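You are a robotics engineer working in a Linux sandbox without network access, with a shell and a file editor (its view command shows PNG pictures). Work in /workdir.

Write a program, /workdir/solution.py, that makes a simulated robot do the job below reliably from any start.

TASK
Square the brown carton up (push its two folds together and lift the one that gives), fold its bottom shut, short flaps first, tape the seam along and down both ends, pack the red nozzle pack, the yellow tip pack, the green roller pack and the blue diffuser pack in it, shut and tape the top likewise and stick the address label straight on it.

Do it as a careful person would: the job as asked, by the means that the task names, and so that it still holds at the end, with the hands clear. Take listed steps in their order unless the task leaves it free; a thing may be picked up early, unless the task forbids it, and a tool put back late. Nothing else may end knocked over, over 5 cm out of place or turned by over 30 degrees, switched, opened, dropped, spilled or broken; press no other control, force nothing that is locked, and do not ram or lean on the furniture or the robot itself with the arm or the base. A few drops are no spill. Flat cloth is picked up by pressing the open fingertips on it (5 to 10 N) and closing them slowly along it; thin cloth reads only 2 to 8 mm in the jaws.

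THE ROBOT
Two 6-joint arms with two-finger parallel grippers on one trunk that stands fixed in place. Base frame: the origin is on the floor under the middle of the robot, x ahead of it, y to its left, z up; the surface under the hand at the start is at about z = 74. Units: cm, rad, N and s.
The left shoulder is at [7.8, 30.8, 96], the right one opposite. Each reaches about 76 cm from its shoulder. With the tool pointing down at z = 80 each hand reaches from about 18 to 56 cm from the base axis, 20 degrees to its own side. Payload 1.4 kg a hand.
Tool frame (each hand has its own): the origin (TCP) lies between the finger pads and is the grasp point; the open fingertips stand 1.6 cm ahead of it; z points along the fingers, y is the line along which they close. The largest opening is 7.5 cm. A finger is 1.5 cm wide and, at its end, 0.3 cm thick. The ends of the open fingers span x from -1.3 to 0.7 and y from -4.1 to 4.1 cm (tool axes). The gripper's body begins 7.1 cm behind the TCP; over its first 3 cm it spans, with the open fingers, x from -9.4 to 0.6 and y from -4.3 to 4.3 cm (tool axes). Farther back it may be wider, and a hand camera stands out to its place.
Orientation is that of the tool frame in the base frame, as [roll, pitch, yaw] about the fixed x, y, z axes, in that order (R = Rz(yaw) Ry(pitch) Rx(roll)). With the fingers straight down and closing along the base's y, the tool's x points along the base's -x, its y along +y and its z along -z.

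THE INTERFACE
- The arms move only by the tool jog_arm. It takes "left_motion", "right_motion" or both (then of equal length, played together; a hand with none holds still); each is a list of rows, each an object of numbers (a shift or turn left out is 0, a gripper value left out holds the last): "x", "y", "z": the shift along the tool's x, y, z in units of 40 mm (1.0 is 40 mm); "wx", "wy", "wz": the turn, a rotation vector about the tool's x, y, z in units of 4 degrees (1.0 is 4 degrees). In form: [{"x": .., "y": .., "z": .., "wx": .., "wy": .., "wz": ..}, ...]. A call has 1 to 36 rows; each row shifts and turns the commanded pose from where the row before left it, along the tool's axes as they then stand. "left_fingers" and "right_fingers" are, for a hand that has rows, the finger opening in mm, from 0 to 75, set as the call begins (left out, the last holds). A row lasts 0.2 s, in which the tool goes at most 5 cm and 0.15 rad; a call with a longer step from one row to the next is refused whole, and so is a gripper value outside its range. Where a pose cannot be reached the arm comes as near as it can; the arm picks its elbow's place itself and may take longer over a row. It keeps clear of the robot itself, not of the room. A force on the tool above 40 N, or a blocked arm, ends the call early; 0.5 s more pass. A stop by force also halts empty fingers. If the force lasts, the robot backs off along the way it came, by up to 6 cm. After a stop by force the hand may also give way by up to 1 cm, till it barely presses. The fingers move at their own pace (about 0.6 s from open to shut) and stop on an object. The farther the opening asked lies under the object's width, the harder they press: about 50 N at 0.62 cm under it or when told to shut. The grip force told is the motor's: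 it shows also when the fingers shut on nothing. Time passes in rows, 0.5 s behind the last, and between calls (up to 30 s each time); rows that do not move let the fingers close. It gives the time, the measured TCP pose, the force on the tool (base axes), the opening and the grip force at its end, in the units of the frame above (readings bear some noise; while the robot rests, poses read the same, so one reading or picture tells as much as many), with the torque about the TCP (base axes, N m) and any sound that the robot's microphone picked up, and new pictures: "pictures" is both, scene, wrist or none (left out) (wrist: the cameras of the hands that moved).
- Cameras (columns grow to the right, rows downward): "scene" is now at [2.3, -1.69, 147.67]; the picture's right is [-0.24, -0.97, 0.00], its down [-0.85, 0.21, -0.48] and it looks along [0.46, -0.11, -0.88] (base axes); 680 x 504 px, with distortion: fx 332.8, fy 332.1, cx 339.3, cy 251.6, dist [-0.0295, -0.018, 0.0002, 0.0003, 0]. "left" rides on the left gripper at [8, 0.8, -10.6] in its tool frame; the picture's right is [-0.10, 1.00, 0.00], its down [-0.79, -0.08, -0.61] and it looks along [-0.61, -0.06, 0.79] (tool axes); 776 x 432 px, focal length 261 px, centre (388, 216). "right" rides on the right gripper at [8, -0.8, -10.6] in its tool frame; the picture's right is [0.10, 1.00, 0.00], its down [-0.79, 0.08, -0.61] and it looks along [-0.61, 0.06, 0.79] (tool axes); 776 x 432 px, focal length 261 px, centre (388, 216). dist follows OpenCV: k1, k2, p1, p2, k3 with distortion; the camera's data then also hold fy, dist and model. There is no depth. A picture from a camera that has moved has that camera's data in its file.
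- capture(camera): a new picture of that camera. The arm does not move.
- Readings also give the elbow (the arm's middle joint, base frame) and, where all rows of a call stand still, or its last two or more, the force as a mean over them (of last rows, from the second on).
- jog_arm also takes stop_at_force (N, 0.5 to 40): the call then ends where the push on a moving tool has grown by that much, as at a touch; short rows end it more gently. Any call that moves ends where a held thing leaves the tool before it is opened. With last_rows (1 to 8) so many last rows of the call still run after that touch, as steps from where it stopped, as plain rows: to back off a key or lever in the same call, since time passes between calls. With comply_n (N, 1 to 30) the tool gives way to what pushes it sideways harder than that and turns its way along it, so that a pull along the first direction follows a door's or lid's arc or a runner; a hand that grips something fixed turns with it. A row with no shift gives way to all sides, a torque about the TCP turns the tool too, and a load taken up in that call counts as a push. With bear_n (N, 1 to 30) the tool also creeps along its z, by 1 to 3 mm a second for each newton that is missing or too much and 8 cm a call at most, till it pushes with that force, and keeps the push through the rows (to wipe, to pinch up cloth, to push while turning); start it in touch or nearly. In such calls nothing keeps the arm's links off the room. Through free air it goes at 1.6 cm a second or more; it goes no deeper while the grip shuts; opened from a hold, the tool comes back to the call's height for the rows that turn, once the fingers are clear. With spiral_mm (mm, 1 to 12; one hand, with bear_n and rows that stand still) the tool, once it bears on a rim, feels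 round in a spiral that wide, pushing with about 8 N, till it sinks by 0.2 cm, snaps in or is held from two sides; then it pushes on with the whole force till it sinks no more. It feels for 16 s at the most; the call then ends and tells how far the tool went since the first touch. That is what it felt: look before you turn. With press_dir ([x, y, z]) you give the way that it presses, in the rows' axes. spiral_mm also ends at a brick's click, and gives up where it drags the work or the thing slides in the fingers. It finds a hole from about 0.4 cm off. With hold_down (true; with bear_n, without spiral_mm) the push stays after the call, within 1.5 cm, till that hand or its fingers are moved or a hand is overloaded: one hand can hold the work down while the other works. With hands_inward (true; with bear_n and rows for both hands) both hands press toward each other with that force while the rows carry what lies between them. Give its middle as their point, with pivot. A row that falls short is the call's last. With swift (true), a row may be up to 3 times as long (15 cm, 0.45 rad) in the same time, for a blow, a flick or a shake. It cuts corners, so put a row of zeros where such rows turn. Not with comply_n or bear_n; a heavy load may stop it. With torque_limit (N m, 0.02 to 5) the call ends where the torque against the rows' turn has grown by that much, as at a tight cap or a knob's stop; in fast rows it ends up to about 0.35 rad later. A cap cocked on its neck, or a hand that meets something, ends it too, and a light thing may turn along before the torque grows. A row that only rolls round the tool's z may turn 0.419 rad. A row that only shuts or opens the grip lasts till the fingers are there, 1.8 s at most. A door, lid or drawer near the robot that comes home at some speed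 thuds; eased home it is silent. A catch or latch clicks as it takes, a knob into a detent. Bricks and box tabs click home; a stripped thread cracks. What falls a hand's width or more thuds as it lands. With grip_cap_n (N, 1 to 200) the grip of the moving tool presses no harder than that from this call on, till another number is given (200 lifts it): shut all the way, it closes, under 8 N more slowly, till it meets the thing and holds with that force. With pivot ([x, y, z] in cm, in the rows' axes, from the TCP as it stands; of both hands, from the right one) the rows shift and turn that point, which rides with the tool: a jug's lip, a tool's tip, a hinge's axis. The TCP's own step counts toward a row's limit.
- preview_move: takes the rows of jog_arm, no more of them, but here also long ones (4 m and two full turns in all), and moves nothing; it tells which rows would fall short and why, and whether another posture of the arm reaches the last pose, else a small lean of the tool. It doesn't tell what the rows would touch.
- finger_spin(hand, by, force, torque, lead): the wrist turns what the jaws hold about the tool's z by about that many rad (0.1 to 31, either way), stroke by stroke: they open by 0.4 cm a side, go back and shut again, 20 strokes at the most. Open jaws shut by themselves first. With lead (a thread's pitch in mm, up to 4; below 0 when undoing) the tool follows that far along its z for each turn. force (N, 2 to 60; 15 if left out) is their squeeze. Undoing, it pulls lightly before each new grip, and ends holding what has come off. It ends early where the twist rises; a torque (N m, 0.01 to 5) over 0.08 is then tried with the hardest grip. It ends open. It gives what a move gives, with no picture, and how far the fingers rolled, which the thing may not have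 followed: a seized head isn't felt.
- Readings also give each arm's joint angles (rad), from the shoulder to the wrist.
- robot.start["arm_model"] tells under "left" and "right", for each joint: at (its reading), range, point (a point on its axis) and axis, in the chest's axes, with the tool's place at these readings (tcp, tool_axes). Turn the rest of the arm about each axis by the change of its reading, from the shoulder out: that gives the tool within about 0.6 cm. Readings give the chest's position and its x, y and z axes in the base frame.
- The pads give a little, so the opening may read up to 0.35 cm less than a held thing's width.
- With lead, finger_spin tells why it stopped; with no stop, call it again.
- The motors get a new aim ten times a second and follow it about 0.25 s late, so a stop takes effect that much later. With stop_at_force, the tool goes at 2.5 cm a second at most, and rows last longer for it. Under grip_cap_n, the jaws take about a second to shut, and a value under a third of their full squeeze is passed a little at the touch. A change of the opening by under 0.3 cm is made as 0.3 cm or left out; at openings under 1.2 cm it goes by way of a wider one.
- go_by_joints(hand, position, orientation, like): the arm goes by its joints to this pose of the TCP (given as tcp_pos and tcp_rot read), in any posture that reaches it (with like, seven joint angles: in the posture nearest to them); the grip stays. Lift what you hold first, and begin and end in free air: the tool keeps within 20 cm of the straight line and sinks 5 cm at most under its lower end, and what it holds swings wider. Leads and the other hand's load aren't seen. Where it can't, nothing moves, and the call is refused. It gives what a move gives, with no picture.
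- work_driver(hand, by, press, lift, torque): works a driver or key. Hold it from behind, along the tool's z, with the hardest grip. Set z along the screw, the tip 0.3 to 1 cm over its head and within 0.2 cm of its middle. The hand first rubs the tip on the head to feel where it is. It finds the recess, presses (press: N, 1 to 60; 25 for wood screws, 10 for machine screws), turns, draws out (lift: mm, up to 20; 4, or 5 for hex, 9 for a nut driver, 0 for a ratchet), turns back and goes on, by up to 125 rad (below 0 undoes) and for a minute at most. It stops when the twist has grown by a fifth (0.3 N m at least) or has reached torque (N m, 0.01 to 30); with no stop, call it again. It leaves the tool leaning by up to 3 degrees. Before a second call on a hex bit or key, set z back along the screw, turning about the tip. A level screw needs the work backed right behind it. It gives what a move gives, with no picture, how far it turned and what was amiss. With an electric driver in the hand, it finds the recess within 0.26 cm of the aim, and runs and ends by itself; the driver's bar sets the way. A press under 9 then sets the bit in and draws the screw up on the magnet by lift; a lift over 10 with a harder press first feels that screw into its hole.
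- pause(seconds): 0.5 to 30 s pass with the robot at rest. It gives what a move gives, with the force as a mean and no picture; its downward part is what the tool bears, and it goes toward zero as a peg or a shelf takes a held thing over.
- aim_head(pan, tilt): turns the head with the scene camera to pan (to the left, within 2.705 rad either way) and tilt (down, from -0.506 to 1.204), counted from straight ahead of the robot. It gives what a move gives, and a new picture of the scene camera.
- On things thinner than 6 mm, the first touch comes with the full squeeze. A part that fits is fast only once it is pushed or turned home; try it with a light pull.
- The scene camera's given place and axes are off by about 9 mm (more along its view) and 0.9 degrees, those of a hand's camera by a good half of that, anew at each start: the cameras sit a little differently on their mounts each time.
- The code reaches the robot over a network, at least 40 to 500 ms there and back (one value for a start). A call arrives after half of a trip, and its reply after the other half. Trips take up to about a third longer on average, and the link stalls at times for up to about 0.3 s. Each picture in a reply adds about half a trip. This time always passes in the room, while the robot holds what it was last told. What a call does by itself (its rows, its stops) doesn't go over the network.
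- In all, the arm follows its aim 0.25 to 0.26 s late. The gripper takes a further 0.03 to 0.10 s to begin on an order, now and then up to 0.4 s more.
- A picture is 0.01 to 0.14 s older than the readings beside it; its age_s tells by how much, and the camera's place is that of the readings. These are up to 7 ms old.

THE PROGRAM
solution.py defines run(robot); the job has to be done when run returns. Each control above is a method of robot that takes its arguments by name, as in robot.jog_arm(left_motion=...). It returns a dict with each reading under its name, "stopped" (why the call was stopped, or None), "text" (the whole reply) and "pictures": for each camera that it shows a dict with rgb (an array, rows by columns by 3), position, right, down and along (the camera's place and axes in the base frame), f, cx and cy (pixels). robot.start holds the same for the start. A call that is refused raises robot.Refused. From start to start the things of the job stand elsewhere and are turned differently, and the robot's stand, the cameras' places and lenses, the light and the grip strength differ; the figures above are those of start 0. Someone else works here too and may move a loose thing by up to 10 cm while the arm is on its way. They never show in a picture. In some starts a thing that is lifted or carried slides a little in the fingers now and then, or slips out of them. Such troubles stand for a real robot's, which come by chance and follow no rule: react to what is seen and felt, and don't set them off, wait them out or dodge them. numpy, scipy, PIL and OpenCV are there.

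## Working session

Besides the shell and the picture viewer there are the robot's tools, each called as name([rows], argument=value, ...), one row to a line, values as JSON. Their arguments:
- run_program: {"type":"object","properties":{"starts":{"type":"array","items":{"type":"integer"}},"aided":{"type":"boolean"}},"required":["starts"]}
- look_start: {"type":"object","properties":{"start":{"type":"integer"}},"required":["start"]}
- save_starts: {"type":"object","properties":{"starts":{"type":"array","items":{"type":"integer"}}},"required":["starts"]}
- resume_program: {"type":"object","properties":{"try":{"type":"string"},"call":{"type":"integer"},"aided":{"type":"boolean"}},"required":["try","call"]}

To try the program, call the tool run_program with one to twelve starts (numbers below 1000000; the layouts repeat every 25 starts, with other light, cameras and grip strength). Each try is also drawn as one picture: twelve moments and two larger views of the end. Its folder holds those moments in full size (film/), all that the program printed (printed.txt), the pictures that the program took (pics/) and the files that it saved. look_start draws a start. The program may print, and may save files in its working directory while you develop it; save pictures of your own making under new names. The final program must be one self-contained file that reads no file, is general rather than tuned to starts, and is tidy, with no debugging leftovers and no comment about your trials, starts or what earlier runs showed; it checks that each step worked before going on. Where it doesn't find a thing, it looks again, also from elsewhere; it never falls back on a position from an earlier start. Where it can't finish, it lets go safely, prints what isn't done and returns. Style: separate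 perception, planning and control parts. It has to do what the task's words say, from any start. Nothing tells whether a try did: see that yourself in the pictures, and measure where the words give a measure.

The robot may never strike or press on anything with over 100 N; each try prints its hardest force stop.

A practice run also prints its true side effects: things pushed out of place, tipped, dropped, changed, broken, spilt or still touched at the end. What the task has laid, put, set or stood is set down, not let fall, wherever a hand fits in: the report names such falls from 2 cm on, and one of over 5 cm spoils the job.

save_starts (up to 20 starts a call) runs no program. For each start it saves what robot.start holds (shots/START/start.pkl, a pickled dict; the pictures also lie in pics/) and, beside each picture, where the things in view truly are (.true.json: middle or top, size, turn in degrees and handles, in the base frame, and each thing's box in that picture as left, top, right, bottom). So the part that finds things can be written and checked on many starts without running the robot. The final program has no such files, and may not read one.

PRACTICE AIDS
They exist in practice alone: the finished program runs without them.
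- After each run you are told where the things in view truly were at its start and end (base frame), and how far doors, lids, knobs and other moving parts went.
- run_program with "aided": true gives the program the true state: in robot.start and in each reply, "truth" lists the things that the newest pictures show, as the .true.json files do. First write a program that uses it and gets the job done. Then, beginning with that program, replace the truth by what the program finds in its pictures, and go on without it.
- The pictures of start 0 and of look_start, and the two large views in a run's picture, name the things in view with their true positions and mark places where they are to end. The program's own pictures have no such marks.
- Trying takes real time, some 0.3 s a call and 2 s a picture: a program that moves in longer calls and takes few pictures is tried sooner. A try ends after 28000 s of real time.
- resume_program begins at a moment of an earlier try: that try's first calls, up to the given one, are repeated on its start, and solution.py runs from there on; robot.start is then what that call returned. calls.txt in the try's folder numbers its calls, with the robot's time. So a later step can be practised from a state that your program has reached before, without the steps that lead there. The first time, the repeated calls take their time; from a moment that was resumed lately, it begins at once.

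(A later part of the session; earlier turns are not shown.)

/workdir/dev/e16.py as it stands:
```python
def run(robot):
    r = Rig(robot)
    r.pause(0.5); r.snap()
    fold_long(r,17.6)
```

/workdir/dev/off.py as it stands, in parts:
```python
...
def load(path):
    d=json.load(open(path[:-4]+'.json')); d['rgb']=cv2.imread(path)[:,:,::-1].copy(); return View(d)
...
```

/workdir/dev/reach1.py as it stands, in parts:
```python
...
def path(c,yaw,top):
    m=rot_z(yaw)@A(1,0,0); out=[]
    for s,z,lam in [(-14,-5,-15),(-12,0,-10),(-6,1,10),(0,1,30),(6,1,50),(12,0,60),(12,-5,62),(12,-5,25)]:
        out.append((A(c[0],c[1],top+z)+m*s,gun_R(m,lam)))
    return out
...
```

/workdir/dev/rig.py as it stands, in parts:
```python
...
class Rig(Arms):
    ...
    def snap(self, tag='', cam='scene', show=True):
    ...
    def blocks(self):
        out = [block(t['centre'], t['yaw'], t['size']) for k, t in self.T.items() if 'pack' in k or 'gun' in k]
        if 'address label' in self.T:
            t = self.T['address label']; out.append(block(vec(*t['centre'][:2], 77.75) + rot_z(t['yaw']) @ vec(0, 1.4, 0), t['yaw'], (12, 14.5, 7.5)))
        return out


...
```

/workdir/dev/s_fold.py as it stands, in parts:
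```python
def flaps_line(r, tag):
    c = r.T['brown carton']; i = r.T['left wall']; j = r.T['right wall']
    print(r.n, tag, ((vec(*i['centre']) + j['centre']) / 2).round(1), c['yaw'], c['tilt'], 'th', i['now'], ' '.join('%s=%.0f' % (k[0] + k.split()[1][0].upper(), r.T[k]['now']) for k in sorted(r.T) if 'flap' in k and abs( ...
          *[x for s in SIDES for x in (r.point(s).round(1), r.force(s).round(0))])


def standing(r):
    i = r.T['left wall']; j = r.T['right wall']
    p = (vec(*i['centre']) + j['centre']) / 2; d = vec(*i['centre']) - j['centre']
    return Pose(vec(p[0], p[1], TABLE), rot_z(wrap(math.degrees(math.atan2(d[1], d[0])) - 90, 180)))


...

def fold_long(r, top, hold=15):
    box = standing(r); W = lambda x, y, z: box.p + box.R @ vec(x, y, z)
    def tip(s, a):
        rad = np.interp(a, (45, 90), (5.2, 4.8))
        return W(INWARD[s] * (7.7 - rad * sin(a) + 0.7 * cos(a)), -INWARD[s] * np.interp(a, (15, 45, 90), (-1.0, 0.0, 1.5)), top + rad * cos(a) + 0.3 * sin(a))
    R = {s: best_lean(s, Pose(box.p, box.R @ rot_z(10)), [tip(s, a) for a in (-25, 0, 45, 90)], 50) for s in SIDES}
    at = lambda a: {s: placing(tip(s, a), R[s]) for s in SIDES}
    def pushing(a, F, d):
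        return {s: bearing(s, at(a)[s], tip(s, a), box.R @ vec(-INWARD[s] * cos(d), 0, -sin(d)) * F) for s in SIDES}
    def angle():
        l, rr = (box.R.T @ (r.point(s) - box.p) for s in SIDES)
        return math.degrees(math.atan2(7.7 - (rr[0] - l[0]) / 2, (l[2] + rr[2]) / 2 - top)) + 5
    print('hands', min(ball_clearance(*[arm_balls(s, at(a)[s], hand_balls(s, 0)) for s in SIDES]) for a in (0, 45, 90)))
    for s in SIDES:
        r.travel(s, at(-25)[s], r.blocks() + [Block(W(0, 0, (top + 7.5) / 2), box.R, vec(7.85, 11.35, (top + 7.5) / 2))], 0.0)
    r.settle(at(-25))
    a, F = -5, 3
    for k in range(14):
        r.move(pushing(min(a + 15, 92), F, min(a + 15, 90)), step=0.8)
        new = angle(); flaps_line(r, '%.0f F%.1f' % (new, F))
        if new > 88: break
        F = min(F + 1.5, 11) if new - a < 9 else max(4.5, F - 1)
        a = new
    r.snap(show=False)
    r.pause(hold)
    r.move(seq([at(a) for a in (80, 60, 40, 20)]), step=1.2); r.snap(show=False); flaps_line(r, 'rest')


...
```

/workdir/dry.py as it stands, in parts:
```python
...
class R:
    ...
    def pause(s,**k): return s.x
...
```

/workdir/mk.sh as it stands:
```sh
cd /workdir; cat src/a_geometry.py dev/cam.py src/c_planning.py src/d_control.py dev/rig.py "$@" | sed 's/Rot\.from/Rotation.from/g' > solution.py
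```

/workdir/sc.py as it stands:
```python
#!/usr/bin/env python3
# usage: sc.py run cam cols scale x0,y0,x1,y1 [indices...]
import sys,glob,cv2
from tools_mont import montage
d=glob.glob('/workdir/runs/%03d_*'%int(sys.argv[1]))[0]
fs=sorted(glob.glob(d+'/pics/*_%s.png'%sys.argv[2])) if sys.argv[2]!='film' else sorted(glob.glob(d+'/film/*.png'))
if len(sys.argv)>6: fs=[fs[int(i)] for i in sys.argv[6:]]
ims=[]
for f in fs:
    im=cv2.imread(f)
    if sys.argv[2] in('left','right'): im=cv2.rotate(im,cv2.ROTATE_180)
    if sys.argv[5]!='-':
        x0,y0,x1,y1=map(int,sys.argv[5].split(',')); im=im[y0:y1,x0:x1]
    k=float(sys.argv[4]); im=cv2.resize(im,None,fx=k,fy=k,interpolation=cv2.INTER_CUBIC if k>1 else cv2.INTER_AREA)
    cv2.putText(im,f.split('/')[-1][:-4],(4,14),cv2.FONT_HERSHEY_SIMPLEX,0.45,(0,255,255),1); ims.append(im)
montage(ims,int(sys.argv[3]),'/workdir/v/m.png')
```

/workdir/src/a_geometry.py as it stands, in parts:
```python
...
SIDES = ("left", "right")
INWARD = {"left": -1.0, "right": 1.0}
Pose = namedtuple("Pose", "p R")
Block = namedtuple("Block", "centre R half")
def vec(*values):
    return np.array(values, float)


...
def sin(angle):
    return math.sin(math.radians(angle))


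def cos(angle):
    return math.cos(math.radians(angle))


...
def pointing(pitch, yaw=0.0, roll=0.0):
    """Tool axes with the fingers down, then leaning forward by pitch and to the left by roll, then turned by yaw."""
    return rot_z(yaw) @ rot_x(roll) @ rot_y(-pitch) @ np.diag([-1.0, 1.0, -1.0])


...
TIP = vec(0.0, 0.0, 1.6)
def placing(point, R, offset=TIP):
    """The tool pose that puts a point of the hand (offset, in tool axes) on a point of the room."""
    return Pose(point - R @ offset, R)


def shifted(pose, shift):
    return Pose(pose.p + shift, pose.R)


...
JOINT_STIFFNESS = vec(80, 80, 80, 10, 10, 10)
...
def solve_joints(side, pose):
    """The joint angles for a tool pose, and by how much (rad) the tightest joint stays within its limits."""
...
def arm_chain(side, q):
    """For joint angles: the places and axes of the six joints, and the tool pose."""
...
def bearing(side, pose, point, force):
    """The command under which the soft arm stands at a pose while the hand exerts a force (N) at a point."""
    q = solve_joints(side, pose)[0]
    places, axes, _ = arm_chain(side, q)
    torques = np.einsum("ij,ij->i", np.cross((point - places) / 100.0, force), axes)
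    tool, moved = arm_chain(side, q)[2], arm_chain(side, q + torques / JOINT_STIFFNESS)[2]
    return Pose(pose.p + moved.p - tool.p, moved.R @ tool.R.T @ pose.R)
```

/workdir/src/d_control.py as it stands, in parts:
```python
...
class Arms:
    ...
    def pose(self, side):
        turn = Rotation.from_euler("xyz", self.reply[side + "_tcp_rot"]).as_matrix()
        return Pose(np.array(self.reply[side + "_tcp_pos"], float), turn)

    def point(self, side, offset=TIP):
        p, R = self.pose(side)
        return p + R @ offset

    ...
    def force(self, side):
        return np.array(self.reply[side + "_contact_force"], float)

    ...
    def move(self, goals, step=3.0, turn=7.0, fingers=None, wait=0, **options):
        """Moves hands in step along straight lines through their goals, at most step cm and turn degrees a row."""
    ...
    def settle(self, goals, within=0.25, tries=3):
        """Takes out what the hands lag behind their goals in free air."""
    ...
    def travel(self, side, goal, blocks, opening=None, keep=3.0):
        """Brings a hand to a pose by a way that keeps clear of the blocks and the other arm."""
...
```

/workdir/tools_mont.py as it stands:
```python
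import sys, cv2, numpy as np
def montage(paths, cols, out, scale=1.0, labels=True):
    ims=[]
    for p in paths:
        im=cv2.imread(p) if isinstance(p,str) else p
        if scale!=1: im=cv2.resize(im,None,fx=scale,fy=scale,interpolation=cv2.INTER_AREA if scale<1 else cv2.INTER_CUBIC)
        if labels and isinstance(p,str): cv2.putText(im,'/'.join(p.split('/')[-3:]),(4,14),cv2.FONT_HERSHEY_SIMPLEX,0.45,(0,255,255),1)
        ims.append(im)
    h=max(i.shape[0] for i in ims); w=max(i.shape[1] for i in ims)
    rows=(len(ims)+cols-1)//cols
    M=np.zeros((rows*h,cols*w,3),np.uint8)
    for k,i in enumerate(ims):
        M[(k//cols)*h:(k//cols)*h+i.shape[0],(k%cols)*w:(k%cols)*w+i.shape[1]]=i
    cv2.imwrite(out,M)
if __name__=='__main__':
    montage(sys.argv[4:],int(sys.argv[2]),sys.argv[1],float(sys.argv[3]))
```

resume_program(try="044_start5", call=100, aided=true)

```text
start 5: the program ran to its end; ended at 246 s after 37 calls; force stops 0; side effects: pk carton back bottom is still touched; pk carton front bottom is still touched; picture: runs/048_start5/film.png
truly, at the start (base frame, cm): brown carton middle [43.0, -13.4, 74.2], turned -96.0 degrees; red nozzle pack middle [39.0, 21.1, 75.5], turned -96.0 degrees; brown carton inside top [38.5, -13.0, 81.8], turned -96.0 degrees; yellow tip pack middle [34.0, 10.4, 75.4], turned -117.0 degrees; green roller pack middle [51.1, 8.7, 75.6], turned 92.0 degrees; blue diffuser pack middle [47.7, 25.8, 75.5], turned -115.0 degrees; address label middle [67.2, 13.6, 81.5], turned -99.0 degrees; brown carton left bottom flap middle [34.9, -9.1, 74.8], turned to 0.0 degrees (shut 90.0, open 0.0); brown carton front bottom flap middle [34.1, -12.5, 74.2], turned to 0.0 degrees (shut 90.0, open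 0.0); brown carton left wall middle [43.3, -9.9, 74.8], turned to 2.0 degrees (shut 90.0, open 0.0); brown carton back bottom flap middle [32.7, -27.5, 75.1], turned to 0.0 degrees (shut 90.0, open 0.0); brown carton back wall middle [41.5, -28.3, 75.1], turned to 178.0 degrees (shut 90.0, open 0.0); brown carton left top flap middle [51.8, -10.7, 74.8], turned to 0.0 degrees (shut 90.0, open 0.0); brown carton front top flap middle [51.8, -14.3, 74.2], turned to 0.0 degrees (shut 90.0, open 0.0); brown carton back top flap middle [50.4, -29.2, 75.1], turned to 0.0 degrees (shut 90.0, open 0.0); red tape gun middle [56.8, -42.5, 76.9], turned 15.0 degrees
truly, at the end (base frame, cm): brown carton middle [33.8, -2.7, 86.6], turned -89.0 degrees; red nozzle pack middle [46.7, 44.9, 75.5], turned 2.0 degrees; brown carton inside top [41.5, -2.6, 91.1], turned -89.0 degrees; yellow tip pack middle [56.4, 34.1, 75.4], turned -1.0 degrees; green roller pack middle [36.5, 44.6, 75.6], turned -177.0 degrees; blue diffuser pack middle [55.5, 44.7, 75.5], turned -175.0 degrees; address label middle [67.2, 13.6, 81.5], turned -99.0 degrees; brown carton back bottom flap middle [47.8, -2.9, 95.3], turned to 20.2 degrees (shut 90.0, open 0.0); brown carton front bottom flap middle [34.0, -2.7, 95.5], turned to 3.3 degrees (shut 90.0, open 0.0); brown carton back wall middle [49.2, -2.8, 86.6], turned to 91.9 degrees (shut 90.0, open 0.0); brown carton front top flap middle [33.9, -2.7, 77.8], turned to 1.2 degrees (shut 90.0, open 0.0); brown carton left bottom flap middle [41.2, 8.3, 95.1], turned to 1.4 degrees (shut 90.0, open 0.0); brown carton right bottom flap middle [41.7, -14.0, 95.1], turned to -0.8 degrees (shut 90.0, open 0.0); brown carton left wall middle [41.2,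 8.4, 86.6], turned to 88.1 degrees (shut 90.0, open 0.0); brown carton right wall middle [41.8, -14.0, 86.6], turned to 88.1 degrees (shut 90.0, open 0.0); brown carton left top flap middle [41.2, 8.4, 78.2], turned to -0.0 degrees (shut 90.0, open 0.0)
truly, parts that move: brown carton left bottom flap turns from 90 (shut) to 0 (open) degrees: 0 at the start, 0 to 1.4 on the way, 1.4 at the end; brown carton front bottom flap turns from 90 (shut) to 0 (open) degrees: 0 at the start, 0 to 5.6 on the way, 3.3 at the end; brown carton left wall turns from 90 (shut) to 0 (open) degrees: 2 at the start, 2 to 90.4 on the way, 88.1 at the end; brown carton back bottom flap turns from 90 (shut) to 0 (open) degrees: 0 at the start, -0.2 to 31.9 on the way, 20.2 at the end; brown carton back wall turns from 90 (shut) to 0 (open) degrees: 178 at the start, 89.6 to 178 on the way, 91.9 at the end; brown carton left top flap turns from 90 (shut) to 0 (open) degrees: 0 at the start, 0 to 0 on the way, -0 at the end; brown carton front top flap turns from 90 (shut) to 0 (open) degrees: 0 at the start, 0 to 4 on the way, 1.2 at the end; brown carton back top flap turns from 90 (shut) to 0 (open) degrees: 0 at the start, -2.1 to 0 on the way, -1.5 at the end
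  #2  ([34.6, -2.6, 86.6], -88.0, 90) lB=1 th=90
8 far a0 [42.  -2.4 86.6] -87.0 90 th 88.8  [34.1 -3.5 90.1] [-2.  1. -0.] [51.6 -1.6 97.5] [4. 1. 2.]
     lag [-0.4  0.1 -0.2]
10 far a10 [42.  -2.4 86.6] -87.0 90 th 88.6 bB=14 [34.3 -3.5 90.2] [-5.  0.  1.] [49.7 -1.8 97. ] [-1. -3. -0.]
     lag [0.2 0.2 0.2]
12 far a20 [42.1 -2.4 86.7] -87.0 90 th 88.7 bB=21 [34.3 -3.5 90.2] [-5.  1.  0.] [48.6 -2.  96.8] [8. 1. 2.]
     lag [-0.   0.3  0.2]
14 far a30 [42.1 -2.4 86.7] -87.0 90 th 89.2 bB=26 [34.2 -3.5 90.2] [-5. -1. -0.] [47.8 -2.1 96.4] [ 7. -0.  3.]
     lag [-0.2  0.4  0.2]
16 far a40 [42.  -2.2 86.6] -87.0 90 th 90.4 bB=26 [34.2 -3.5 90.2] [-2. -3.  0.] [47.7 -1.8 96.1] [-1. -4.  0.]
     lag [-0.9  0.1 -0.1]
18 far a50 [42.  -2.2 86.6] -87.0 90 th 90.4 bB=25 [34.1 -3.5 90.2] [-3.  0.  1.] [47.7 -1.8 96.1] [-1. -4.  2.]
     lag [-1.5  0.1 -0.7]
20 far a60 [41.9 -2.2 86.6] -87.0 90 th 90.4 bB=25 [34.1 -3.6 90.1] [-4.  2. -0.] [47.8 -1.7 95.5] [-2. -4.  3.]
     lag [-2.3 -0.1 -0.9]
22 far a70 [41.8 -2.2 86.6] -87.0 90 th 90.3 bB=28 fT=3 [34.  -3.6 90.1] [-3.  0.  0.] [47.9 -1.6 94.7] [ 2. -2.  4.]
     lag [-2.8 -0.2 -0.9]
24 far a80 [41.7 -2.2 86.6] -87.0 90 th 90.3 bB=30 fT=4 [33.8 -3.8 90.1] [-1.  1.  1.] [48.  -1.4 94.1] [8. 3. 8.]
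     lag [-3.2 -0.3 -1.2]
26 far a90 [41.6 -2.2 86.6] -87.0 90 th 90.3 bB=32 fB=3 fT=4 [33.7 -3.8 90.1] [-2. -2.  3.] [48.3 -1.4 93.5] [5. 0. 7.]
     lag [-3.6 -0.4 -1.5]
29 back a80 [41.4 -2.3 86.7] -87.0 89 th 90.1 bB=30 fB=5 fT=3 [33.6 -3.9 90. ] [-4.  1.  1.] [48.1 -1.5 93.8] [ 0. -3. -2.]
31 back a70 [41.4 -2.4 86.8] -87.0 89 th 89.7 bB=27 fB=6 [33.6 -4.  90. ] [-2.  0.  1.] [47.9 -1.6 94.6] [ 1. -2. -1.]
33 back a60 [41.4 -2.4 86.8] -87.0 89 th 89.4 bB=25 fB=6 [33.6 -4.  90. ] [-2. -0.  1.] [47.8 -1.7 95.1] [-2. -3. -3.]
35 back a50 [41.5 -2.7 86.8] -87.0 89 th 88.2 bB=25 fB=5 [33.6 -4.  90. ] [-2.  0.  1.] [47.9 -1.8 95.3] [5. 3. 1.]
37 back a30 [41.5 -2.8 86.6] -89.0 90 th 88.1 bB=20 fB=3 [33.6 -4.  90. ] [-2. -1.  1.] [48.4 -1.8 96.4] [-0. -0. -1.]
```

```bash
cd /workdir; cat > dev/force.py <<'EOF'
#!/usr/bin/env python3
# force.py RUN side: force at the fingertip from the joints' deflections
import sys,pickle,glob
exec(open('/workdir/src/a_geometry.py').read())
np.set_printoptions(precision=2,suppress=True,linewidth=170)
log=pickle.load(open(glob.glob('/workdir/runs/%03d_*/log.pkl'%int(sys.argv[1]))[0],'rb')); s=sys.argv[2]
for n,aim,x in log:
    P=Pose(np.array(x[s+'_tcp_pos']),Rotation.from_euler('xyz',x[s+'_tcp_rot']).as_matrix())
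    q=solve_joints(s,P)[0]; qc=solve_joints(s,Pose(*aim[s]))[0]
    tau=(qc-q)*JOINT_STIFFNESS
    pl,ax,_=arm_chain(s,q); tip=P.p+P.R@TIP
    J=np.cross(ax,(tip-pl)/100)
    w=1/vec(1,1,1,.12,.12,.12)
    F=np.linalg.lstsq(J*w[:,None],tau*w,rcond=None)[0]
    print(n,'tau',tau,'F',F.round(1),'res',tau-J@F,'read',x[s+'_contact_force'],x[s+'_wrist_torque'])
EOF
chmod +x dev/force.py; dev/force.py 48 right; dev/force.py 48 left | tail -16
```

```text
3 tau [ 0.23  0.3  -0.42  0.05  0.04 -0.01] F [-0.1 -0.2  0.1] res [ 0.29  0.34 -0.44  0.01  0.01 -0.  ] read [0.9, -0.1, 0.6] [-0.02, 0.01, -0.02]
4 tau [ 0.38 -0.06  0.34  0.1  -0.04 -0.01] F [-0.4  0.1 -0.2] res [ 0.24 -0.15  0.2  -0.    0.01 -0.02] read [-6.8, -3.5, -2.7] [0.01, -0.03, -0.04]
5 tau [ 0.19 -0.52  0.46  0.09 -0.01  0.  ] F [-0.6 -0.3  0.4] res [ 0.19 -0.28  0.49 -0.01  0.01 -0.01] read [1.1, 0.5, 0.3] [-0.05, 0.01, 0.0]
6 tau [ 0.07 -0.67  0.32  0.06 -0.02 -0.02] F [-0.5 -0.4  0.7] res [ 0.08 -0.26  0.48 -0.   -0.   -0.03] read [1.3, 1.0, -0.3] [0.01, -0.04, -0.01]
7 tau [ 0.74  0.47 -0.13  0.43 -0.    0.1 ] F [-1.5 -0.6 -0.5] res [ 0.62  0.22 -0.66  0.01  0.04  0.06] read [3.6, 0.6, 2.1] [-0.04, 0.04, 0.0]
9 tau [ 1.77  0.85  1.48  1.07 -0.24  0.17] F [-3.9 -0.4 -2. ] res [ 0.85 -0.13 -0.01 -0.    0.05  0.05] read [-0.8, -2.6, -0.2] [0.07, 0.05, 0.1]
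11 tau [ 1.88  1.61  0.05  1.23 -0.32  0.19] F [-4.7 -0.5 -1.9] res [ 0.78  0.7  -1.5   0.02  0.04  0.04] read [7.7, 0.7, 2.3] [-0.01, 0.03, 0.09]
13 tau [ 1.89  1.57  0.39  1.22 -0.33  0.24] F [-4.7 -0.4 -2.1] res [ 0.75  0.57 -1.17  0.01  0.05  0.08] read [6.6, -0.5, 2.6] [0.01, 0.06, 0.07]
15 tau [ 1.68  1.8   1.01  1.35 -0.4   0.24] F [-5.2 -0.5 -2.9] res [ 0.41  0.41 -0.79  0.    0.03  0.06] read [-1.2, -3.8, 0.2] [-0.02, -0.03, -0.03]
17 tau [ 1.89  3.35  0.23  1.49 -0.44  0.2 ] F [-5.4 -0.4 -4.7] res [ 0.55  1.09 -2.07  0.02  0.02 -0.  ] read [-0.7, -4.5, 1.9] [0.03, -0.05, 0.03]
19 tau [ 1.9   3.    1.73  1.39 -0.51  0.25] F [-5.3 -0.2 -5.5] res [ 0.48  0.33 -0.6   0.    0.03  0.03] read [-2.1, -3.7, 2.9] [0.05, -0.03, -0.02]
21 tau [ 1.83  2.39  3.11  1.3  -0.49  0.27] F [-4.9 -0.1 -5.5] res [ 0.47 -0.35  0.7  -0.01  0.03  0.06] read [2.1, -2.3, 4.0] [-0.03, 0.0, 0.03]
23 tau [ 1.58  2.86  3.04  1.28 -0.49  0.24] F [-4.6  0.  -6.1] res [ 0.27 -0.21  0.42 -0.01  0.02  0.03] read [7.8, 2.9, 7.7] [-0.07, 0.08, 0.03]
25 tau [ 1.55  3.98  1.53  1.36 -0.42  0.25] F [-4.4 -0.3 -6.5] res [ 0.41  0.72 -1.3   0.01  0.03  0.06] read [5.4, 0.4, 6.7] [-0.05, 0.08, 0.03]
28 tau [ 1.5   0.71  0.1   1.15 -0.4   0.28] F [-5.  -0.6 -0.2] res [ 0.31  0.51 -0.9   0.    0.03  0.09] read [0.1, -3.4, -1.5] [0.06, 0.04, -0.01]
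30 tau [ 1.2   1.4  -1.14  1.06 -0.39  0.23] F [-4.6 -0.4 -0.5] res [ 0.08  1.11 -2.07  0.02  0.02  0.06] read [0.6, -2.4, -1.0] [-0.01, -0.03, 0.04]
32 tau [ 0.96  1.7  -2.43  0.98 -0.33  0.19] F [-4.1 -0.5 -0. ] res [ 0.02  1.64 -3.12  0.03  0.01  0.04] read [-1.8, -3.1, -2.9] [-0.02, -0.04, 0.01]
34 tau [ 1.02 -0.32 -0.31  0.61 -0.21  0.22] F [-2.9 -0.4  1.2] res [ 0.35  0.26 -0.45 -0.    0.04  0.12] read [5.1, 2.6, 0.6] [-0.05, 0.02, 0.03]
36 tau [ 0.56 -0.72  0.53  0.2  -0.04  0.14] F [-1.1 -0.3  0.8] res [ 0.38 -0.32  0.57 -0.01  0.04  0.11] read [-0.3, -0.2, -0.8] [-0.06, -0.02, 0.0]
6 tau [-0.03  1.06 -1.9   0.15  0.02  0.05] F [ 0.7 -0.4 -1.3] res [ 0.12  0.58 -2.17  0.05  0.02  0.05] read [-0.9, 1.3, 0.2] [-0.02, 0.01, 0.07]
7 tau [-0.51  0.73 -1.69  0.12  0.04  0.03] F [ 0.8 -0.2 -1.1] res [-0.29  0.32 -1.9   0.05 -0.    0.04] read [-2.5, 0.8, -0.3] [-0.04, -0.1, 0.04]
9 tau [-1.57  0.4  -1.7  -0.29  0.48 -0.04] F [ 4.3 -0.3 -0.9] res [-0.2   0.19 -1.2   0.03  0.01  0.06] read [-4.9, 0.3, 0.6] [0.06, -0.05, -0.02]
11 tau [-1.57  0.4  -1.7  -0.29  0.48 -0.04] F [ 4.3 -0.3 -0.9] res [-0.2   0.19 -1.2   0.03  0.01  0.06] read [-4.9, 0.9, 0.0] [-0.01, -0.1, 0.01]
13 tau [-1.52  0.42 -1.68 -0.27  0.45 -0.03] F [ 4.1 -0.3 -0.9] res [-0.22  0.19 -1.22  0.03  0.    0.05] read [-4.8, -1.4, -0.3] [0.04, -0.06, 0.01]
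15 tau [-1.51  0.53 -1.99 -0.16  0.39 -0.03] F [ 3.5 -0.1 -1. ] res [-0.35  0.25 -1.72  0.05 -0.    0.05] read [-1.7, -3.1, 0.2] [0.09, 0.04, -0.07]
17 tau [-1.27  0.53 -1.86 -0.11  0.34 -0.  ] F [ 3.  -0.  -0.9] res [-0.27  0.27 -1.66  0.04  0.01  0.07] read [-3.2, 0.0, 1.1] [-0.04, -0.06, -0.04]
19 tau [-0.96  0.43 -1.54 -0.07  0.3   0.03] F [ 2.3  0.1 -0.6] res [-0.15  0.25 -1.4   0.04  0.01  0.09] read [-4.0, 1.8, -0.1] [0.01, -0.11, 0.08]
21 tau [-0.91  0.55 -1.46 -0.02  0.21  0.02] F [ 2.  -0.1 -1. ] res [-0.28  0.22 -1.44  0.04  0.01  0.07] read [-2.8, 0.2, 0.3] [-0.03, -0.13, 0.0]
23 tau [-0.82  0.57 -1.29  0.05  0.14  0.  ] F [ 1.5 -0.1 -1. ] res [-0.34  0.2  -1.39  0.04 -0.    0.04] read [-1.4, 0.8, 0.7] [-0.04, -0.1, 0.06]
25 tau [-0.42  0.59 -0.89  0.07  0.12  0.06] F [ 1.2 -0.1 -1. ] res [-0.06  0.21 -1.05  0.03  0.02  0.08] read [-1.6, -2.0, 2.6] [0.05, -0.11, 0.09]
28 tau [-0.47  0.53 -0.77  0.04  0.21  0.05] F [ 1.5  0.1 -0.9] res [ 0.08  0.21 -0.87  0.02  0.02  0.09] read [-4.4, 0.8, 1.0] [-0.02, -0.24, 0.11]
30 tau [-0.49  0.55 -0.84  0.05  0.23  0.05] F [ 1.5  0.2 -0.9] res [ 0.1   0.23 -0.95  0.03  0.03  0.1 ] read [-2.1, 0.5, 0.7] [-0.08, -0.25, 0.09]
32 tau [-0.49  0.55 -0.84  0.05  0.23  0.05] F [ 1.5  0.2 -0.9] res [ 0.1   0.23 -0.95  0.03  0.03  0.1 ] read [-2.5, -0.4, 0.8] [0.01, -0.2, 0.07]
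34 tau [-0.49  0.55 -0.84  0.05  0.23  0.05] F [ 1.5  0.2 -0.9] res [ 0.1   0.23 -0.95  0.03  0.03  0.1 ] read [-2.1, 0.0, 0.6] [0.0, -0.15, 0.0]
36 tau [-0.43  0.54 -0.83  0.05  0.23  0.06] F [ 1.5  0.3 -0.8] res [ 0.15  0.25 -0.95  0.03  0.03  0.1 ] read [-2.5, -0.7, 0.6] [0.04, -0.07, -0.05]
```

```bash
cd /workdir; cat >> src/a_geometry.py <<'EOF'


def exerted(side, aim, pose, point):
    """The force (N) that a hand exerts at a point, told by how far its joints have given way; the wrist rubs least."""
    q = solve_joints(side, pose)[0]
    places, axes, _ = arm_chain(side, q)
    weights = vec(1, 1, 1, 8, 8, 8)
    levers = np.cross(axes, (point - places) / 100.0) * weights[:, None]
    return np.linalg.lstsq(levers, (solve_joints(side, aim)[0] - q) * JOINT_STIFFNESS * weights, rcond=None)[0]
EOF
python3 - <<'EOF'
s=open('/workdir/dev/s_fold.py').read()
s=s[:s.index('def fold_long')]
s=s.replace("r.force(s).round(0))","exerted(s, r.aim[s], r.pose(s), r.point(s)).round(1))")
s+='''def fold_long(r, top, F=8.0):
    box = standing(r); W = lambda x, y, z: box.p + box.R @ vec(x, y, z)
    D = lambda x, y, z: box.R @ vec(x, y, z)
    solid = r.blocks() + [Block(W(0, 0, (top + 7.5) / 2), box.R, vec(7.85, 11.35, (top + 7.5) / 2))]
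    def tip(s, a):
        rad = np.interp(a, (45, 90), (5.6, 5.0))
        return W(INWARD[s] * (7.7 - rad * sin(a) + 0.5 * cos(a)), -INWARD[s] * np.interp(a, (45, 90), (-0.5, 2.5)), top + rad * cos(a) + 0.3 * sin(a))
    def axes(s, a): return box.R @ pointing(45, INWARD[s] * np.interp(a, (30, 90), (50, 80)))
    def pushing(s, a, f):
        d = np.interp(a, (0, 15, 75, 90), (10, 12, 68, 90))
        return bearing(s, placing(tip(s, a), axes(s, a)), tip(s, a), D(-INWARD[s] * cos(d), 0, -sin(d)) * f)
    wall = W(-8.2, -1.0, top - 1.5)
    brace = lambda f: bearing('left', placing(wall, box.R @ pointing(55, -35)), wall, D(f, 0, 0))
    start = {'left': shifted(brace(0), D(-2, 0, 0)), 'right': shifted(pushing('right', 0, 0), D(3.0, 0, 0.5))}
    for s in SIDES: r.travel(s, start[s], solid, 0.0)
    r.settle(start)
    for a, f in ((0, 2), (15, 5.5), (30, 6.5), (45, F), (60, F), (75, F), (90, 12)):
        r.move({'left': brace(0.85 * f * cos(a)), 'right': pushing('right', a, f)}, step=0.8); r.snap(show=False); flaps_line(r, 'far a%d' % a)
    box = standing(r)
    start = shifted(pushing('left', 0, 0), D(-2, 0, 0))
    r.move({'left': [shifted(brace(0), D(-2, 0, 0)), start]}, step=1.5)
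    r.settle({'left': start})
    for a, f in ((0, 3), (15, F), (30, F), (45, F), (60, F), (75, F), (90, 10)):
        r.move({'left': pushing('left', a, f)}, step=0.8); r.snap(show=False); flaps_line(r, 'near a%d' % a)
    r.pause(10)
    for a in (85, 75, 60, 40, 20):
        r.move({s: pushing(s, a, 0) for s in SIDES}, step=1.2); r.snap(show=False); flaps_line(r, 'back %d' % a)
'''
open('/workdir/dev/s_fold.py','w').write(s)
EOF
./mk.sh dev/s_fold.py dev/e16.py; ./dry.py 5 45 1 2>&1 | grep -E '!!|rror|Trouble' | cut -c1-200
```

```text
(no output)
```

resume_program(try="042_start5", call=112, aided=true)

```text
start 5: the program ran to its end; ended at 293 s after 45 calls; force stops 0; side effects: none; picture: runs/049_start5/film.png
truly, at the start (base frame, cm): brown carton middle [43.0, -13.4, 74.2], turned -96.0 degrees; red nozzle pack middle [39.0, 21.1, 75.5], turned -96.0 degrees; brown carton inside top [38.5, -13.0, 81.8], turned -96.0 degrees; yellow tip pack middle [34.0, 10.4, 75.4], turned -117.0 degrees; green roller pack middle [51.1, 8.7, 75.6], turned 92.0 degrees; blue diffuser pack middle [47.7, 25.8, 75.5], turned -115.0 degrees; address label middle [67.2, 13.6, 81.5], turned -99.0 degrees; brown carton left bottom flap middle [34.9, -9.1, 74.8], turned to 0.0 degrees (shut 90.0, open 0.0); brown carton front bottom flap middle [34.1, -12.5, 74.2], turned to 0.0 degrees (shut 90.0, open 0.0); brown carton left wall middle [43.3, -9.9, 74.8], turned to 2.0 degrees (shut 90.0, open 0.0); brown carton back bottom flap middle [32.7, -27.5, 75.1], turned to 0.0 degrees (shut 90.0, open 0.0); brown carton back wall middle [41.5, -28.3, 75.1], turned to 178.0 degrees (shut 90.0, open 0.0); brown carton left top flap middle [51.8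, -10.7, 74.8], turned to 0.0 degrees (shut 90.0, open 0.0); brown carton front top flap middle [51.8, -14.3, 74.2], turned to 0.0 degrees (shut 90.0, open 0.0); brown carton back top flap middle [50.4, -29.2, 75.1], turned to 0.0 degrees (shut 90.0, open 0.0); red tape gun middle [56.8, -42.5, 76.9], turned 15.0 degrees
truly, at the end (base frame, cm): brown carton middle [40.7, -1.3, 86.6], turned -102.0 degrees; brown carton inside top [48.2, -2.9, 91.1], turned -102.0 degrees; green roller pack middle [36.5, 44.6, 75.6], turned -177.0 degrees; blue diffuser pack middle [55.5, 44.7, 75.5], turned -175.0 degrees; address label middle [67.2, 13.6, 81.5], turned -99.0 degrees; brown carton front bottom flap middle [40.7, -1.3, 95.5], turned to -0.1 degrees (shut 90.0, open 0.0); brown carton back bottom flap middle [52.7, -4.4, 94.0], turned to 53.2 degrees (shut 90.0, open 0.0); brown carton left bottom flap middle [49.5, 4.1, 91.4], turned to 88.6 degrees (shut 90.0, open 0.0); brown carton right bottom flap middle [46.8, -10.4, 91.3], turned to 89.7 degrees (shut 90.0, open 0.0); brown carton back wall middle [55.6, -5.0, 86.6], turned to 92.3 degrees (shut 90.0, open 0.0); brown carton left wall middle [50.4, 7.8, 86.6], turned to 87.7 degrees (shut 90.0, open 0.0); brown carton right wall middle [45.9, -14.1, 86.6], turned to 87.7 degrees (shut 90.0, open 0.0); brown carton front top flap middle [40.6, -1.3, 77.8], turned to -0.5 degrees (shut 90.0, open 0.0); brown carton back top flap middle [55.1, -4.9, 77.8], turned to 7.8 degrees (shut 90.0, open 0.0); brown carton left top flap middle [50.4, 7.8, 78.1], turned to -0.0 degrees (shut 90.0, open 0.0); label feeder middle [69.8, 13.2, 77.7], turned -99.0 degrees
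truly, parts that move: brown carton left bottom flap turns from 90 (shut) to 0 (open) degrees: 0 at the start, 0 to 90.1 on the way, 88.6 at the end; brown carton front bottom flap turns from 90 (shut) to 0 (open) degrees: 0 at the start, -0.1 to 14.7 on the way, -0.1 at the end; brown carton left wall turns from 90 (shut) to 0 (open) degrees: 2 at the start, 2 to 88.8 on the way, 87.7 at the end; brown carton back bottom flap turns from 90 (shut) to 0 (open) degrees: 0 at the start, -0.2 to 90.3 on the way, 53.2 at the end; brown carton back wall turns from 90 (shut) to 0 (open) degrees: 178 at the start, 91.2 to 178 on the way, 92.3 at the end; brown carton left top flap turns from 90 (shut) to 0 (open) degrees: 0 at the start, 0 to 0 on the way, -0 at the end; brown carton front top flap turns from 90 (shut) to 0 (open) degrees: 0 at the start, -0.7 to 0.9 on the way, -0.5 at the end; brown carton back top flap turns from 90 (shut) to 0 (open) degrees: 0 at the start, 0 to 7.8 on the way, 7.8 at the end
0.1] [ 2.4 -0.4 -0.9] [50.9 -1.2 97.3] [-2.4 -0.5 -0.2]
9 far a15 [41.8 -2.2 86.6] -88.0 90 th 87.5 bB=25 fB=3 lB=89 rB=90 [34.  -3.3 90.1] [ 5.   0.1 -0.5] [48.6 -1.3 96.7] [-4.4 -0.3 -0.9]
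11 far a30 [41.8 -2.2 86.6] -88.0 90 th 87.4 bB=39 fB=3 lB=89 rB=90 [34.  -3.2 90.1] [ 5.2  0.2 -0.3] [46.9 -1.4 95.6] [-4.9 -0.6 -1.6]
13 far a45 [41.8 -2.2 86.6] -88.0 90 th 87.4 bB=41 fB=3 lB=89 rB=90 [34.  -3.2 90.1] [ 5.3  0.2 -0.3] [46.5 -1.5 95.3] [-6.6 -0.7 -4.1]
15 far a60 [41.7 -2.2 86.6] -88.0 90 th 87.4 bB=48 fB=3 lB=89 rB=90 [33.9 -3.3 90.1] [ 4.2  0.  -0.5] [46.1 -1.7 95. ] [-5.3 -2.1 -6. ]
17 far a75 [41.7 -2.3 86.6] -88.0 90 th 87.4 bB=60 fB=3 lB=89 rB=90 [33.8 -3.3 90.1] [ 3.1 -0.5 -0.7] [45.7 -2.2 94.1] [-3.5 -2.3 -7.5]
19 far a90 [41.7 -2.3 86.6] -88.0 90 th 87.4 bB=90 lB=90 rB=90 [33.8 -3.4 90.1] [ 0.9 -0.  -0.5] [45.5 -4.4 92. ] [ -0.1   0.2 -12.1]
22 near a0 [42.  -2.3 86.6] -88.0 90 th 87.4 bB=90 lB=90 rB=90 [34.5 -2.7 97.6] [ 1.5 -0.1 -0.5] [45.5 -4.5 92. ] [ -0.2   0.2 -12.1]
24 near a15 [44.3 -2.2 86.6] -88.0 92 th 87.4 bB=90 fB=6 lB=90 rB=90 [37.6 -2.3 97.8] [2.4 0.7 0.1] [45.4 -4.5 91.8] [ -0.2   0.3 -11.9]
26 near a30 [44.6 -2.2 86.4] -89.0 92 th 87.4 bB=90 fB=8 lB=90 rB=90 [37.9 -2.2 96.7] [ 3.8  0.2 -2.4] [45.5 -4.6 91.7] [ -0.3   0.2 -11.6]
28 near a45 [44.9 -2.2 86.4] -90.0 92 th 87.4 bB=90 fB=6 lB=90 rB=90 [37.9 -2.  94.7] [ 4.5  0.1 -3. ] [45.7 -4.6 91.7] [ -0.7   0.  -11.2]
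30 near a60 [44.9 -2.2 86.4] -90.0 92 th 87.4 bB=90 fB=10 lB=90 rB=90 [37.9 -1.5 93.6] [ 4.5  0.7 -4.8] [45.7 -4.6 91.7] [ -0.8   0.  -11.2]
32 near a75 [45.4 -2.  86.4] -93.0 92 th 87.4 bB=90 fB=13 lB=90 rB=90 [38.1 -0.1 91.7] [ 2.3  0.2 -4.4] [45.8 -4.6 91.7] [ -0.9  -0.3 -11. ]
34 near a90 [45.5 -2.  86.4] -93.0 92 th 87.4 bB=90 fB=15 lB=90 rB=90 [36.8  0.9 90.5] [ 1.2 -1.2 -9. ] [45.8 -4.6 91.7] [ -0.9  -0.2 -11. ]
37 back 85 [48.4 -3.2 86.6] -101.0 90 th 87.7 bB=53 lB=89 rB=90 [38.9 -0.3 92.2] [0.2 0.5 0.6] [44.6 -4.8 91.9] [ 0.6 -0.1  0.4]
39 back 75 [48.4 -3.2 86.6] -101.0 90 th 87.7 bB=53 lB=89 rB=90 [39.  -0.8 93. ] [-0.1  1.   0.9] [44.8 -4.  93. ] [ 0.3 -0.1  0.1]
41 back 60 [48.2 -3.2 86.6] -102.0 90 th 87.7 bB=53 lB=89 rB=90 [38.6 -1.9 94.2] [-0.4  1.   1.4] [45.1 -3.  94.2] [ 0.1 -0.8  0.5]
43 back 40 [48.2 -3.2 86.6] -102.0 90 th 87.7 bB=53 lB=89 rB=90 [37.4 -2.9 95.7] [-0.3  1.1  1.2] [46.3 -1.8 96.2] [ 0.7 -0.  -0.5]
45 back 20 [48.2 -3.2 86.6] -102.0 90 th 87.7 bB=53 lB=89 rB=90 [35.6 -2.9 96.9] [-0.3  0.8  0.6] [48.1 -1.8 97.1] [ 0.2 -0.3 -0.4]
```

```bash
cd /workdir; ls -t dev | head -50 | tr '\n' ' '; grep -l "gun" dev/*.py; cat $(grep -l "19.95" dev/*.py | head -1)
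```

```text
s_fold.py force.py e17.py e16.py s_pinch.py e15.py last.py rig.py e14.py e13.py s_roll.py e12.py ctl0.py reach3.py e11.py e10.py e8.py p5.py top.py list.py e9.py e7.py e6.py survey.py reach2.py e5.py e4.py e3.py reach1.py off.py e2.py e1.py cam.py kin.py dev/ctl0.py
dev/e3.py
dev/list.py
dev/reach1.py
dev/rig.py
def run(robot):
    r = Rig(robot)
    G0=A(43.9,-53.6,76.9); Rg=rot_z(10)
    P=G0+Rg@A(-5.8,-1.75,-0.8)
    Rt=pitched(-12,180)
    R1=rot_z(28)@Rt
    r.cmd['right']=(P+A(0,0,15),R1)
    m=rot_z(100)@A(1,0,0); c=A(44,-18,75.3)
    def gp(s,z,lam,F=0,T=0):
        R=gun_R(m,lam); o=c+m*s+UP*(z+1.2); pose=(o+R@A(-19.95,3.3,-0.8),rot(m,-5)@R@Rt)
        if pose[1][2,2]>(R@Rt)[2,2]: pose=(pose[0],rot(m,5)@R@Rt)
        r.want=pose
        return loaded('right',pose,[(o+R@A(-12,4,0),A(0,0,-5.0)),(o-UP*1.2,UP*F-m*T)])
    def rep():
        p,R=r.pose('right'); g=r.T['red tape gun']
        print('     want err',(p-r.want[0]).round(2),np.degrees(Rot.from_matrix(R@r.want[1].T).as_rotvec()).round(1),g['centre'],g['yaw'],g['tilt'],g['handles'])
    RL=pitched(48,-80)
    r.go(right=jpath('right',r.cmd['right'],gp(-10,8,10)),left=tip(A(44,1,85),RL),step=2,turn=5); r.snap(); rep()
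    r.go(left=tip(A(44,1,72),RL),step=1.5, opts=dict(pictures='wrist'))
    for F,lam in ((6,10),(14,10),(8,-25),(8,35)):
        r.quiet=True
        r.go(right=gp(-10,2,lam),step=1.5)
        r.go(right=gp(-10,0,lam,F),step=1); r.snap('left',False); rep()
        r.quiet=False
        r.go(right=gp(-4,0,lam,F,0),step=0.7); r.snap('left',False)
        r.go(right=gp(-3,4,lam,0,0),step=0.7); r.snap('left',False); rep()
        if np.linalg.norm(r.pose('right')[0]-r.want[0])>1.5: break
    r.snap()
```

```bash
cd /workdir; ls runs/009_*/ runs/009_*/pics runs/010_*/pics runs/011_*/pics | head -60; ./sc.py 9 film 3 0.8 - 3 7 11
```

```text
runs/009_start4/:
calls.txt
film
film.png
pics
printed.txt
solution.py

runs/009_start4/pics:
000_left.json
000_left.png
000_right.json
000_right.png
000_scene.json
000_scene.png
001_left.json
001_left.png
001_right.json
001_right.png
003_right.json
003_right.png
004_right.json
004_right.png
005_scene.json
005_scene.png
006_right.json
006_right.png
007_scene.json
007_scene.png
010_right.json
010_right.png
011_scene.json
011_scene.png
012_left.json
012_left.png
015_left.json
015_left.png
017_left.json
017_left.png
019_left.json
019_left.png
021_left.json
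021_left.png
024_left.json
024_left.png
025_scene.json
025_scene.png
027_left.json
027_left.png
028_scene.json
028_scene.png
030_left.json
030_left.png
031_scene.json
031_scene.png
033_left.json
033_left.png
034_scene.json
034_scene.png
```

```bash
cd /workdir; sed -n '/^def run/,$p' runs/009_start4/solution.py; sed -n '/^def gun_R/,/^def /p' runs/009_start4/solution.py; python3 - <<'EOF'
import cv2,sys
sys.path.insert(0,'/workdir')
from tools_mont import montage
ims=[]
for f in ['003_right','004_right','006_right','010_right','012_left','017_left']:
    im=cv2.imread('/workdir/runs/009_start4/pics/%s.png'%f); ims.append(cv2.rotate(im,cv2.ROTATE_180))
montage(ims,2,'/workdir/v/m.png')
EOF
```

```text
def run(robot):
    r = Rig(robot)
    G0=A(43.9,-53.6,76.9); Rg=rot_z(10)
    P=G0+Rg@A(-5.8,-1.75,-0.8)
    Rt=pitched(-12,180)
    R1=rot_z(28)@Rt
    r.go(left=(A(30,35,98),pitched(10,0)), right=jpath('right',r.cmd['right'],(P+A(0,0,12),R1)), opts=dict(pictures='wrist'))
    r.go(right=(P,R1),step=1.5, opts=dict(pictures='wrist'))
    r.go(right=(P,R1),grip=dict(right=0),hold=5, opts=dict(pictures='wrist')); r.snap(); print(r.T.get('red tape gun'), r.last['right_grasp_force'])
    r.go(right=(P+A(0,0,15),R1),step=1.5, opts=dict(pictures='wrist')); r.snap(); print(r.T.get('red tape gun'))
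    m=rot_z(110)@A(1,0,0); c=A(48,-14,75.3)
    def gp(s,z,lam):
        R=gun_R(m,lam); return (c+m*s+UP*(z+1.2)+R@A(-19.95,3.3,-0.8),R@Rt)
    r.go(right=jpath('right',r.cmd['right'],gp(-10,8,10)),step=2,turn=5, opts=dict(pictures='wrist')); r.snap(); print(r.T.get('red tape gun'))
    r.go(left=(A(46,14,86),pitched(10,-85)), opts=dict(pictures='wrist'))
    for z in (2,0,-2,-4):
        r.go(right=gp(-10,z,10),step=1); r.snap('left',False); print(r.T.get('red tape gun'))
    for s in (-7,-4,0):
        r.go(right=gp(s,-4,10),step=1); r.snap('left',False); r.snap()
    r.go(right=gp(2,3,10),step=1); r.snap('left',False); r.snap()
    print(r.last['text'])
def gun_R(m, lam):
    h = np.cross(UP, m)
    x = -(UP * math.cos(math.radians(lam)) + m * math.sin(math.radians(lam)))
    return np.column_stack([x, np.cross(h, x), h])


def joints_pose(side, q):
```

View /workdir/v/m.png

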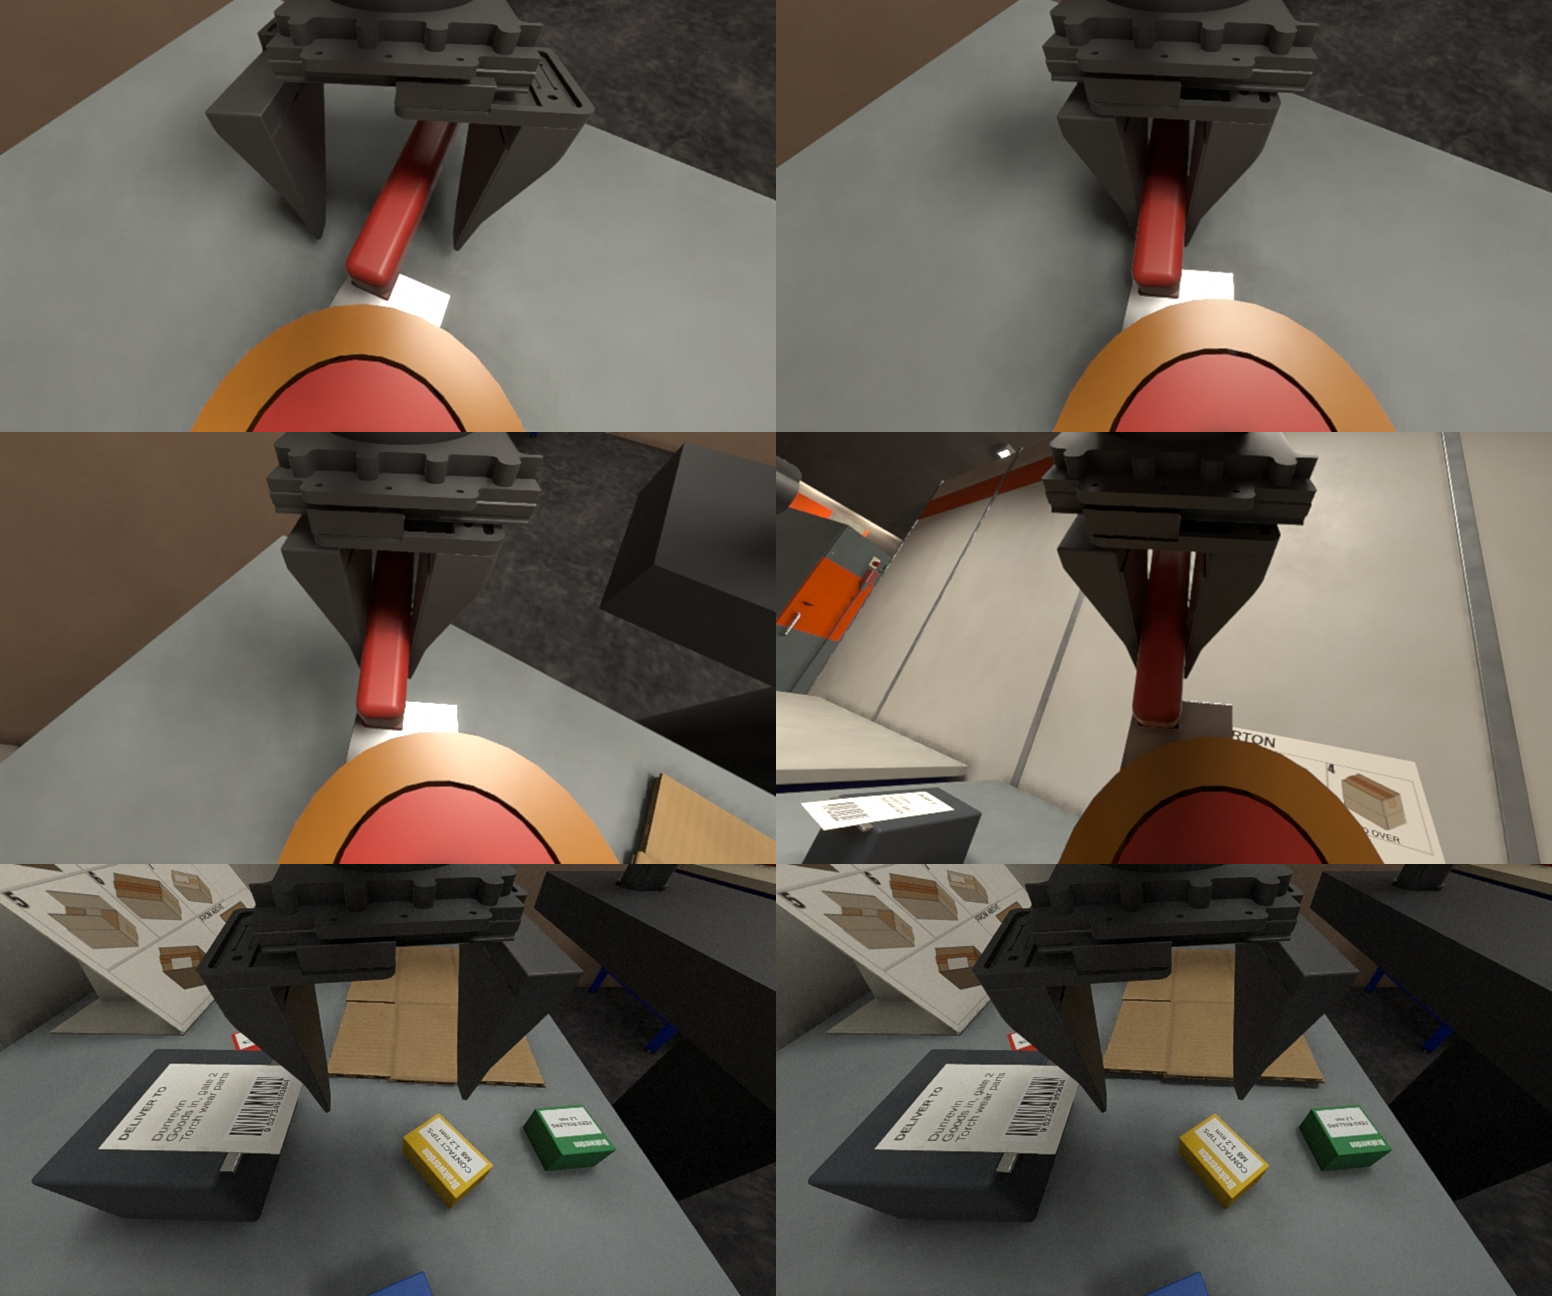

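```bash
cd /workdir; ls runs/ | head -16 | tr '\n' ' '; ls runs/010_*/pics/*.png runs/011_*/pics/*.png runs/008_*/pics/*.png | awk -F/ '{print $2"/"$4}' | tr '\n' ' '; ls v
```

```text
003_start1 004_start4 005_start4 006_start4 007_start4 008_start4 009_start4 010_start4 011_start4 012_start4 013_start4 014_start4 015_start20 016_start4 017_start4 018_start20 008_start4/033_scene.png 008_start4/035_scene.png 008_start4/037_scene.png 008_start4/039_scene.png 008_start4/041_scene.png 008_start4/043_scene.png 008_start4/045_scene.png 008_start4/047_scene.png 008_start4/049_scene.png 008_start4/051_scene.png 008_start4/053_scene.png 010_start4/006_right.png 010_start4/012_scene.png 010_start4/013_left.png 010_start4/015_scene.png 010_start4/017_left.png 010_start4/019_left.png 010_start4/022_left.png 010_start4/023_scene.png 010_start4/025_left.png 010_start4/026_scene.png 010_start4/028_left.png 010_start4/029_scene.png 010_start4/031_left.png 010_start4/032_scene.png 010_start4/034_left.png 010_start4/035_scene.png 010_start4/037_left.png 010_start4/038_scene.png 010_start4/040_left.png 010_start4/041_scene.png 011_start4/006_right.png 011_start4/011_scene.png 011_start4/012_left.png 011_start4/016_left.png 011_start4/018_left.png 011_start4/021_left.png 011_start4/025_left.png 011_start4/027_left.png 011_start4/030_left.png 011_start4/034_left.png 011_start4/036_left.png 011_start4/039_left.png 011_start4/042_left.png 011_start4/045_left.png 011_start4/047_left.png 011_start4/048_scene.png a.png
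b.png
m.png
```

```bash
cd /workdir; python3 - <<'EOF'
import cv2,sys
sys.path.insert(0,'/workdir')
from tools_mont import montage
ims=[]
for f in ['011_start4/pics/012_left','011_start4/pics/016_left','011_start4/pics/039_left']:
    im=cv2.imread('/workdir/runs/%s.png'%f); im=cv2.rotate(im,cv2.ROTATE_180); ims.append(cv2.resize(im[:300,120:660],None,fx=1.4,fy=1.4,interpolation=cv2.INTER_CUBIC))
im=cv2.imread('/workdir/runs/009_start4/pics/001_right.png'); im=cv2.rotate(im,cv2.ROTATE_180); ims.append(cv2.resize(im[132:,120:660],None,fx=1.4,fy=1.4,interpolation=cv2.INTER_CUBIC))
montage(ims,2,'/workdir/v/m.png')
EOF
```

```text
(no output)
```

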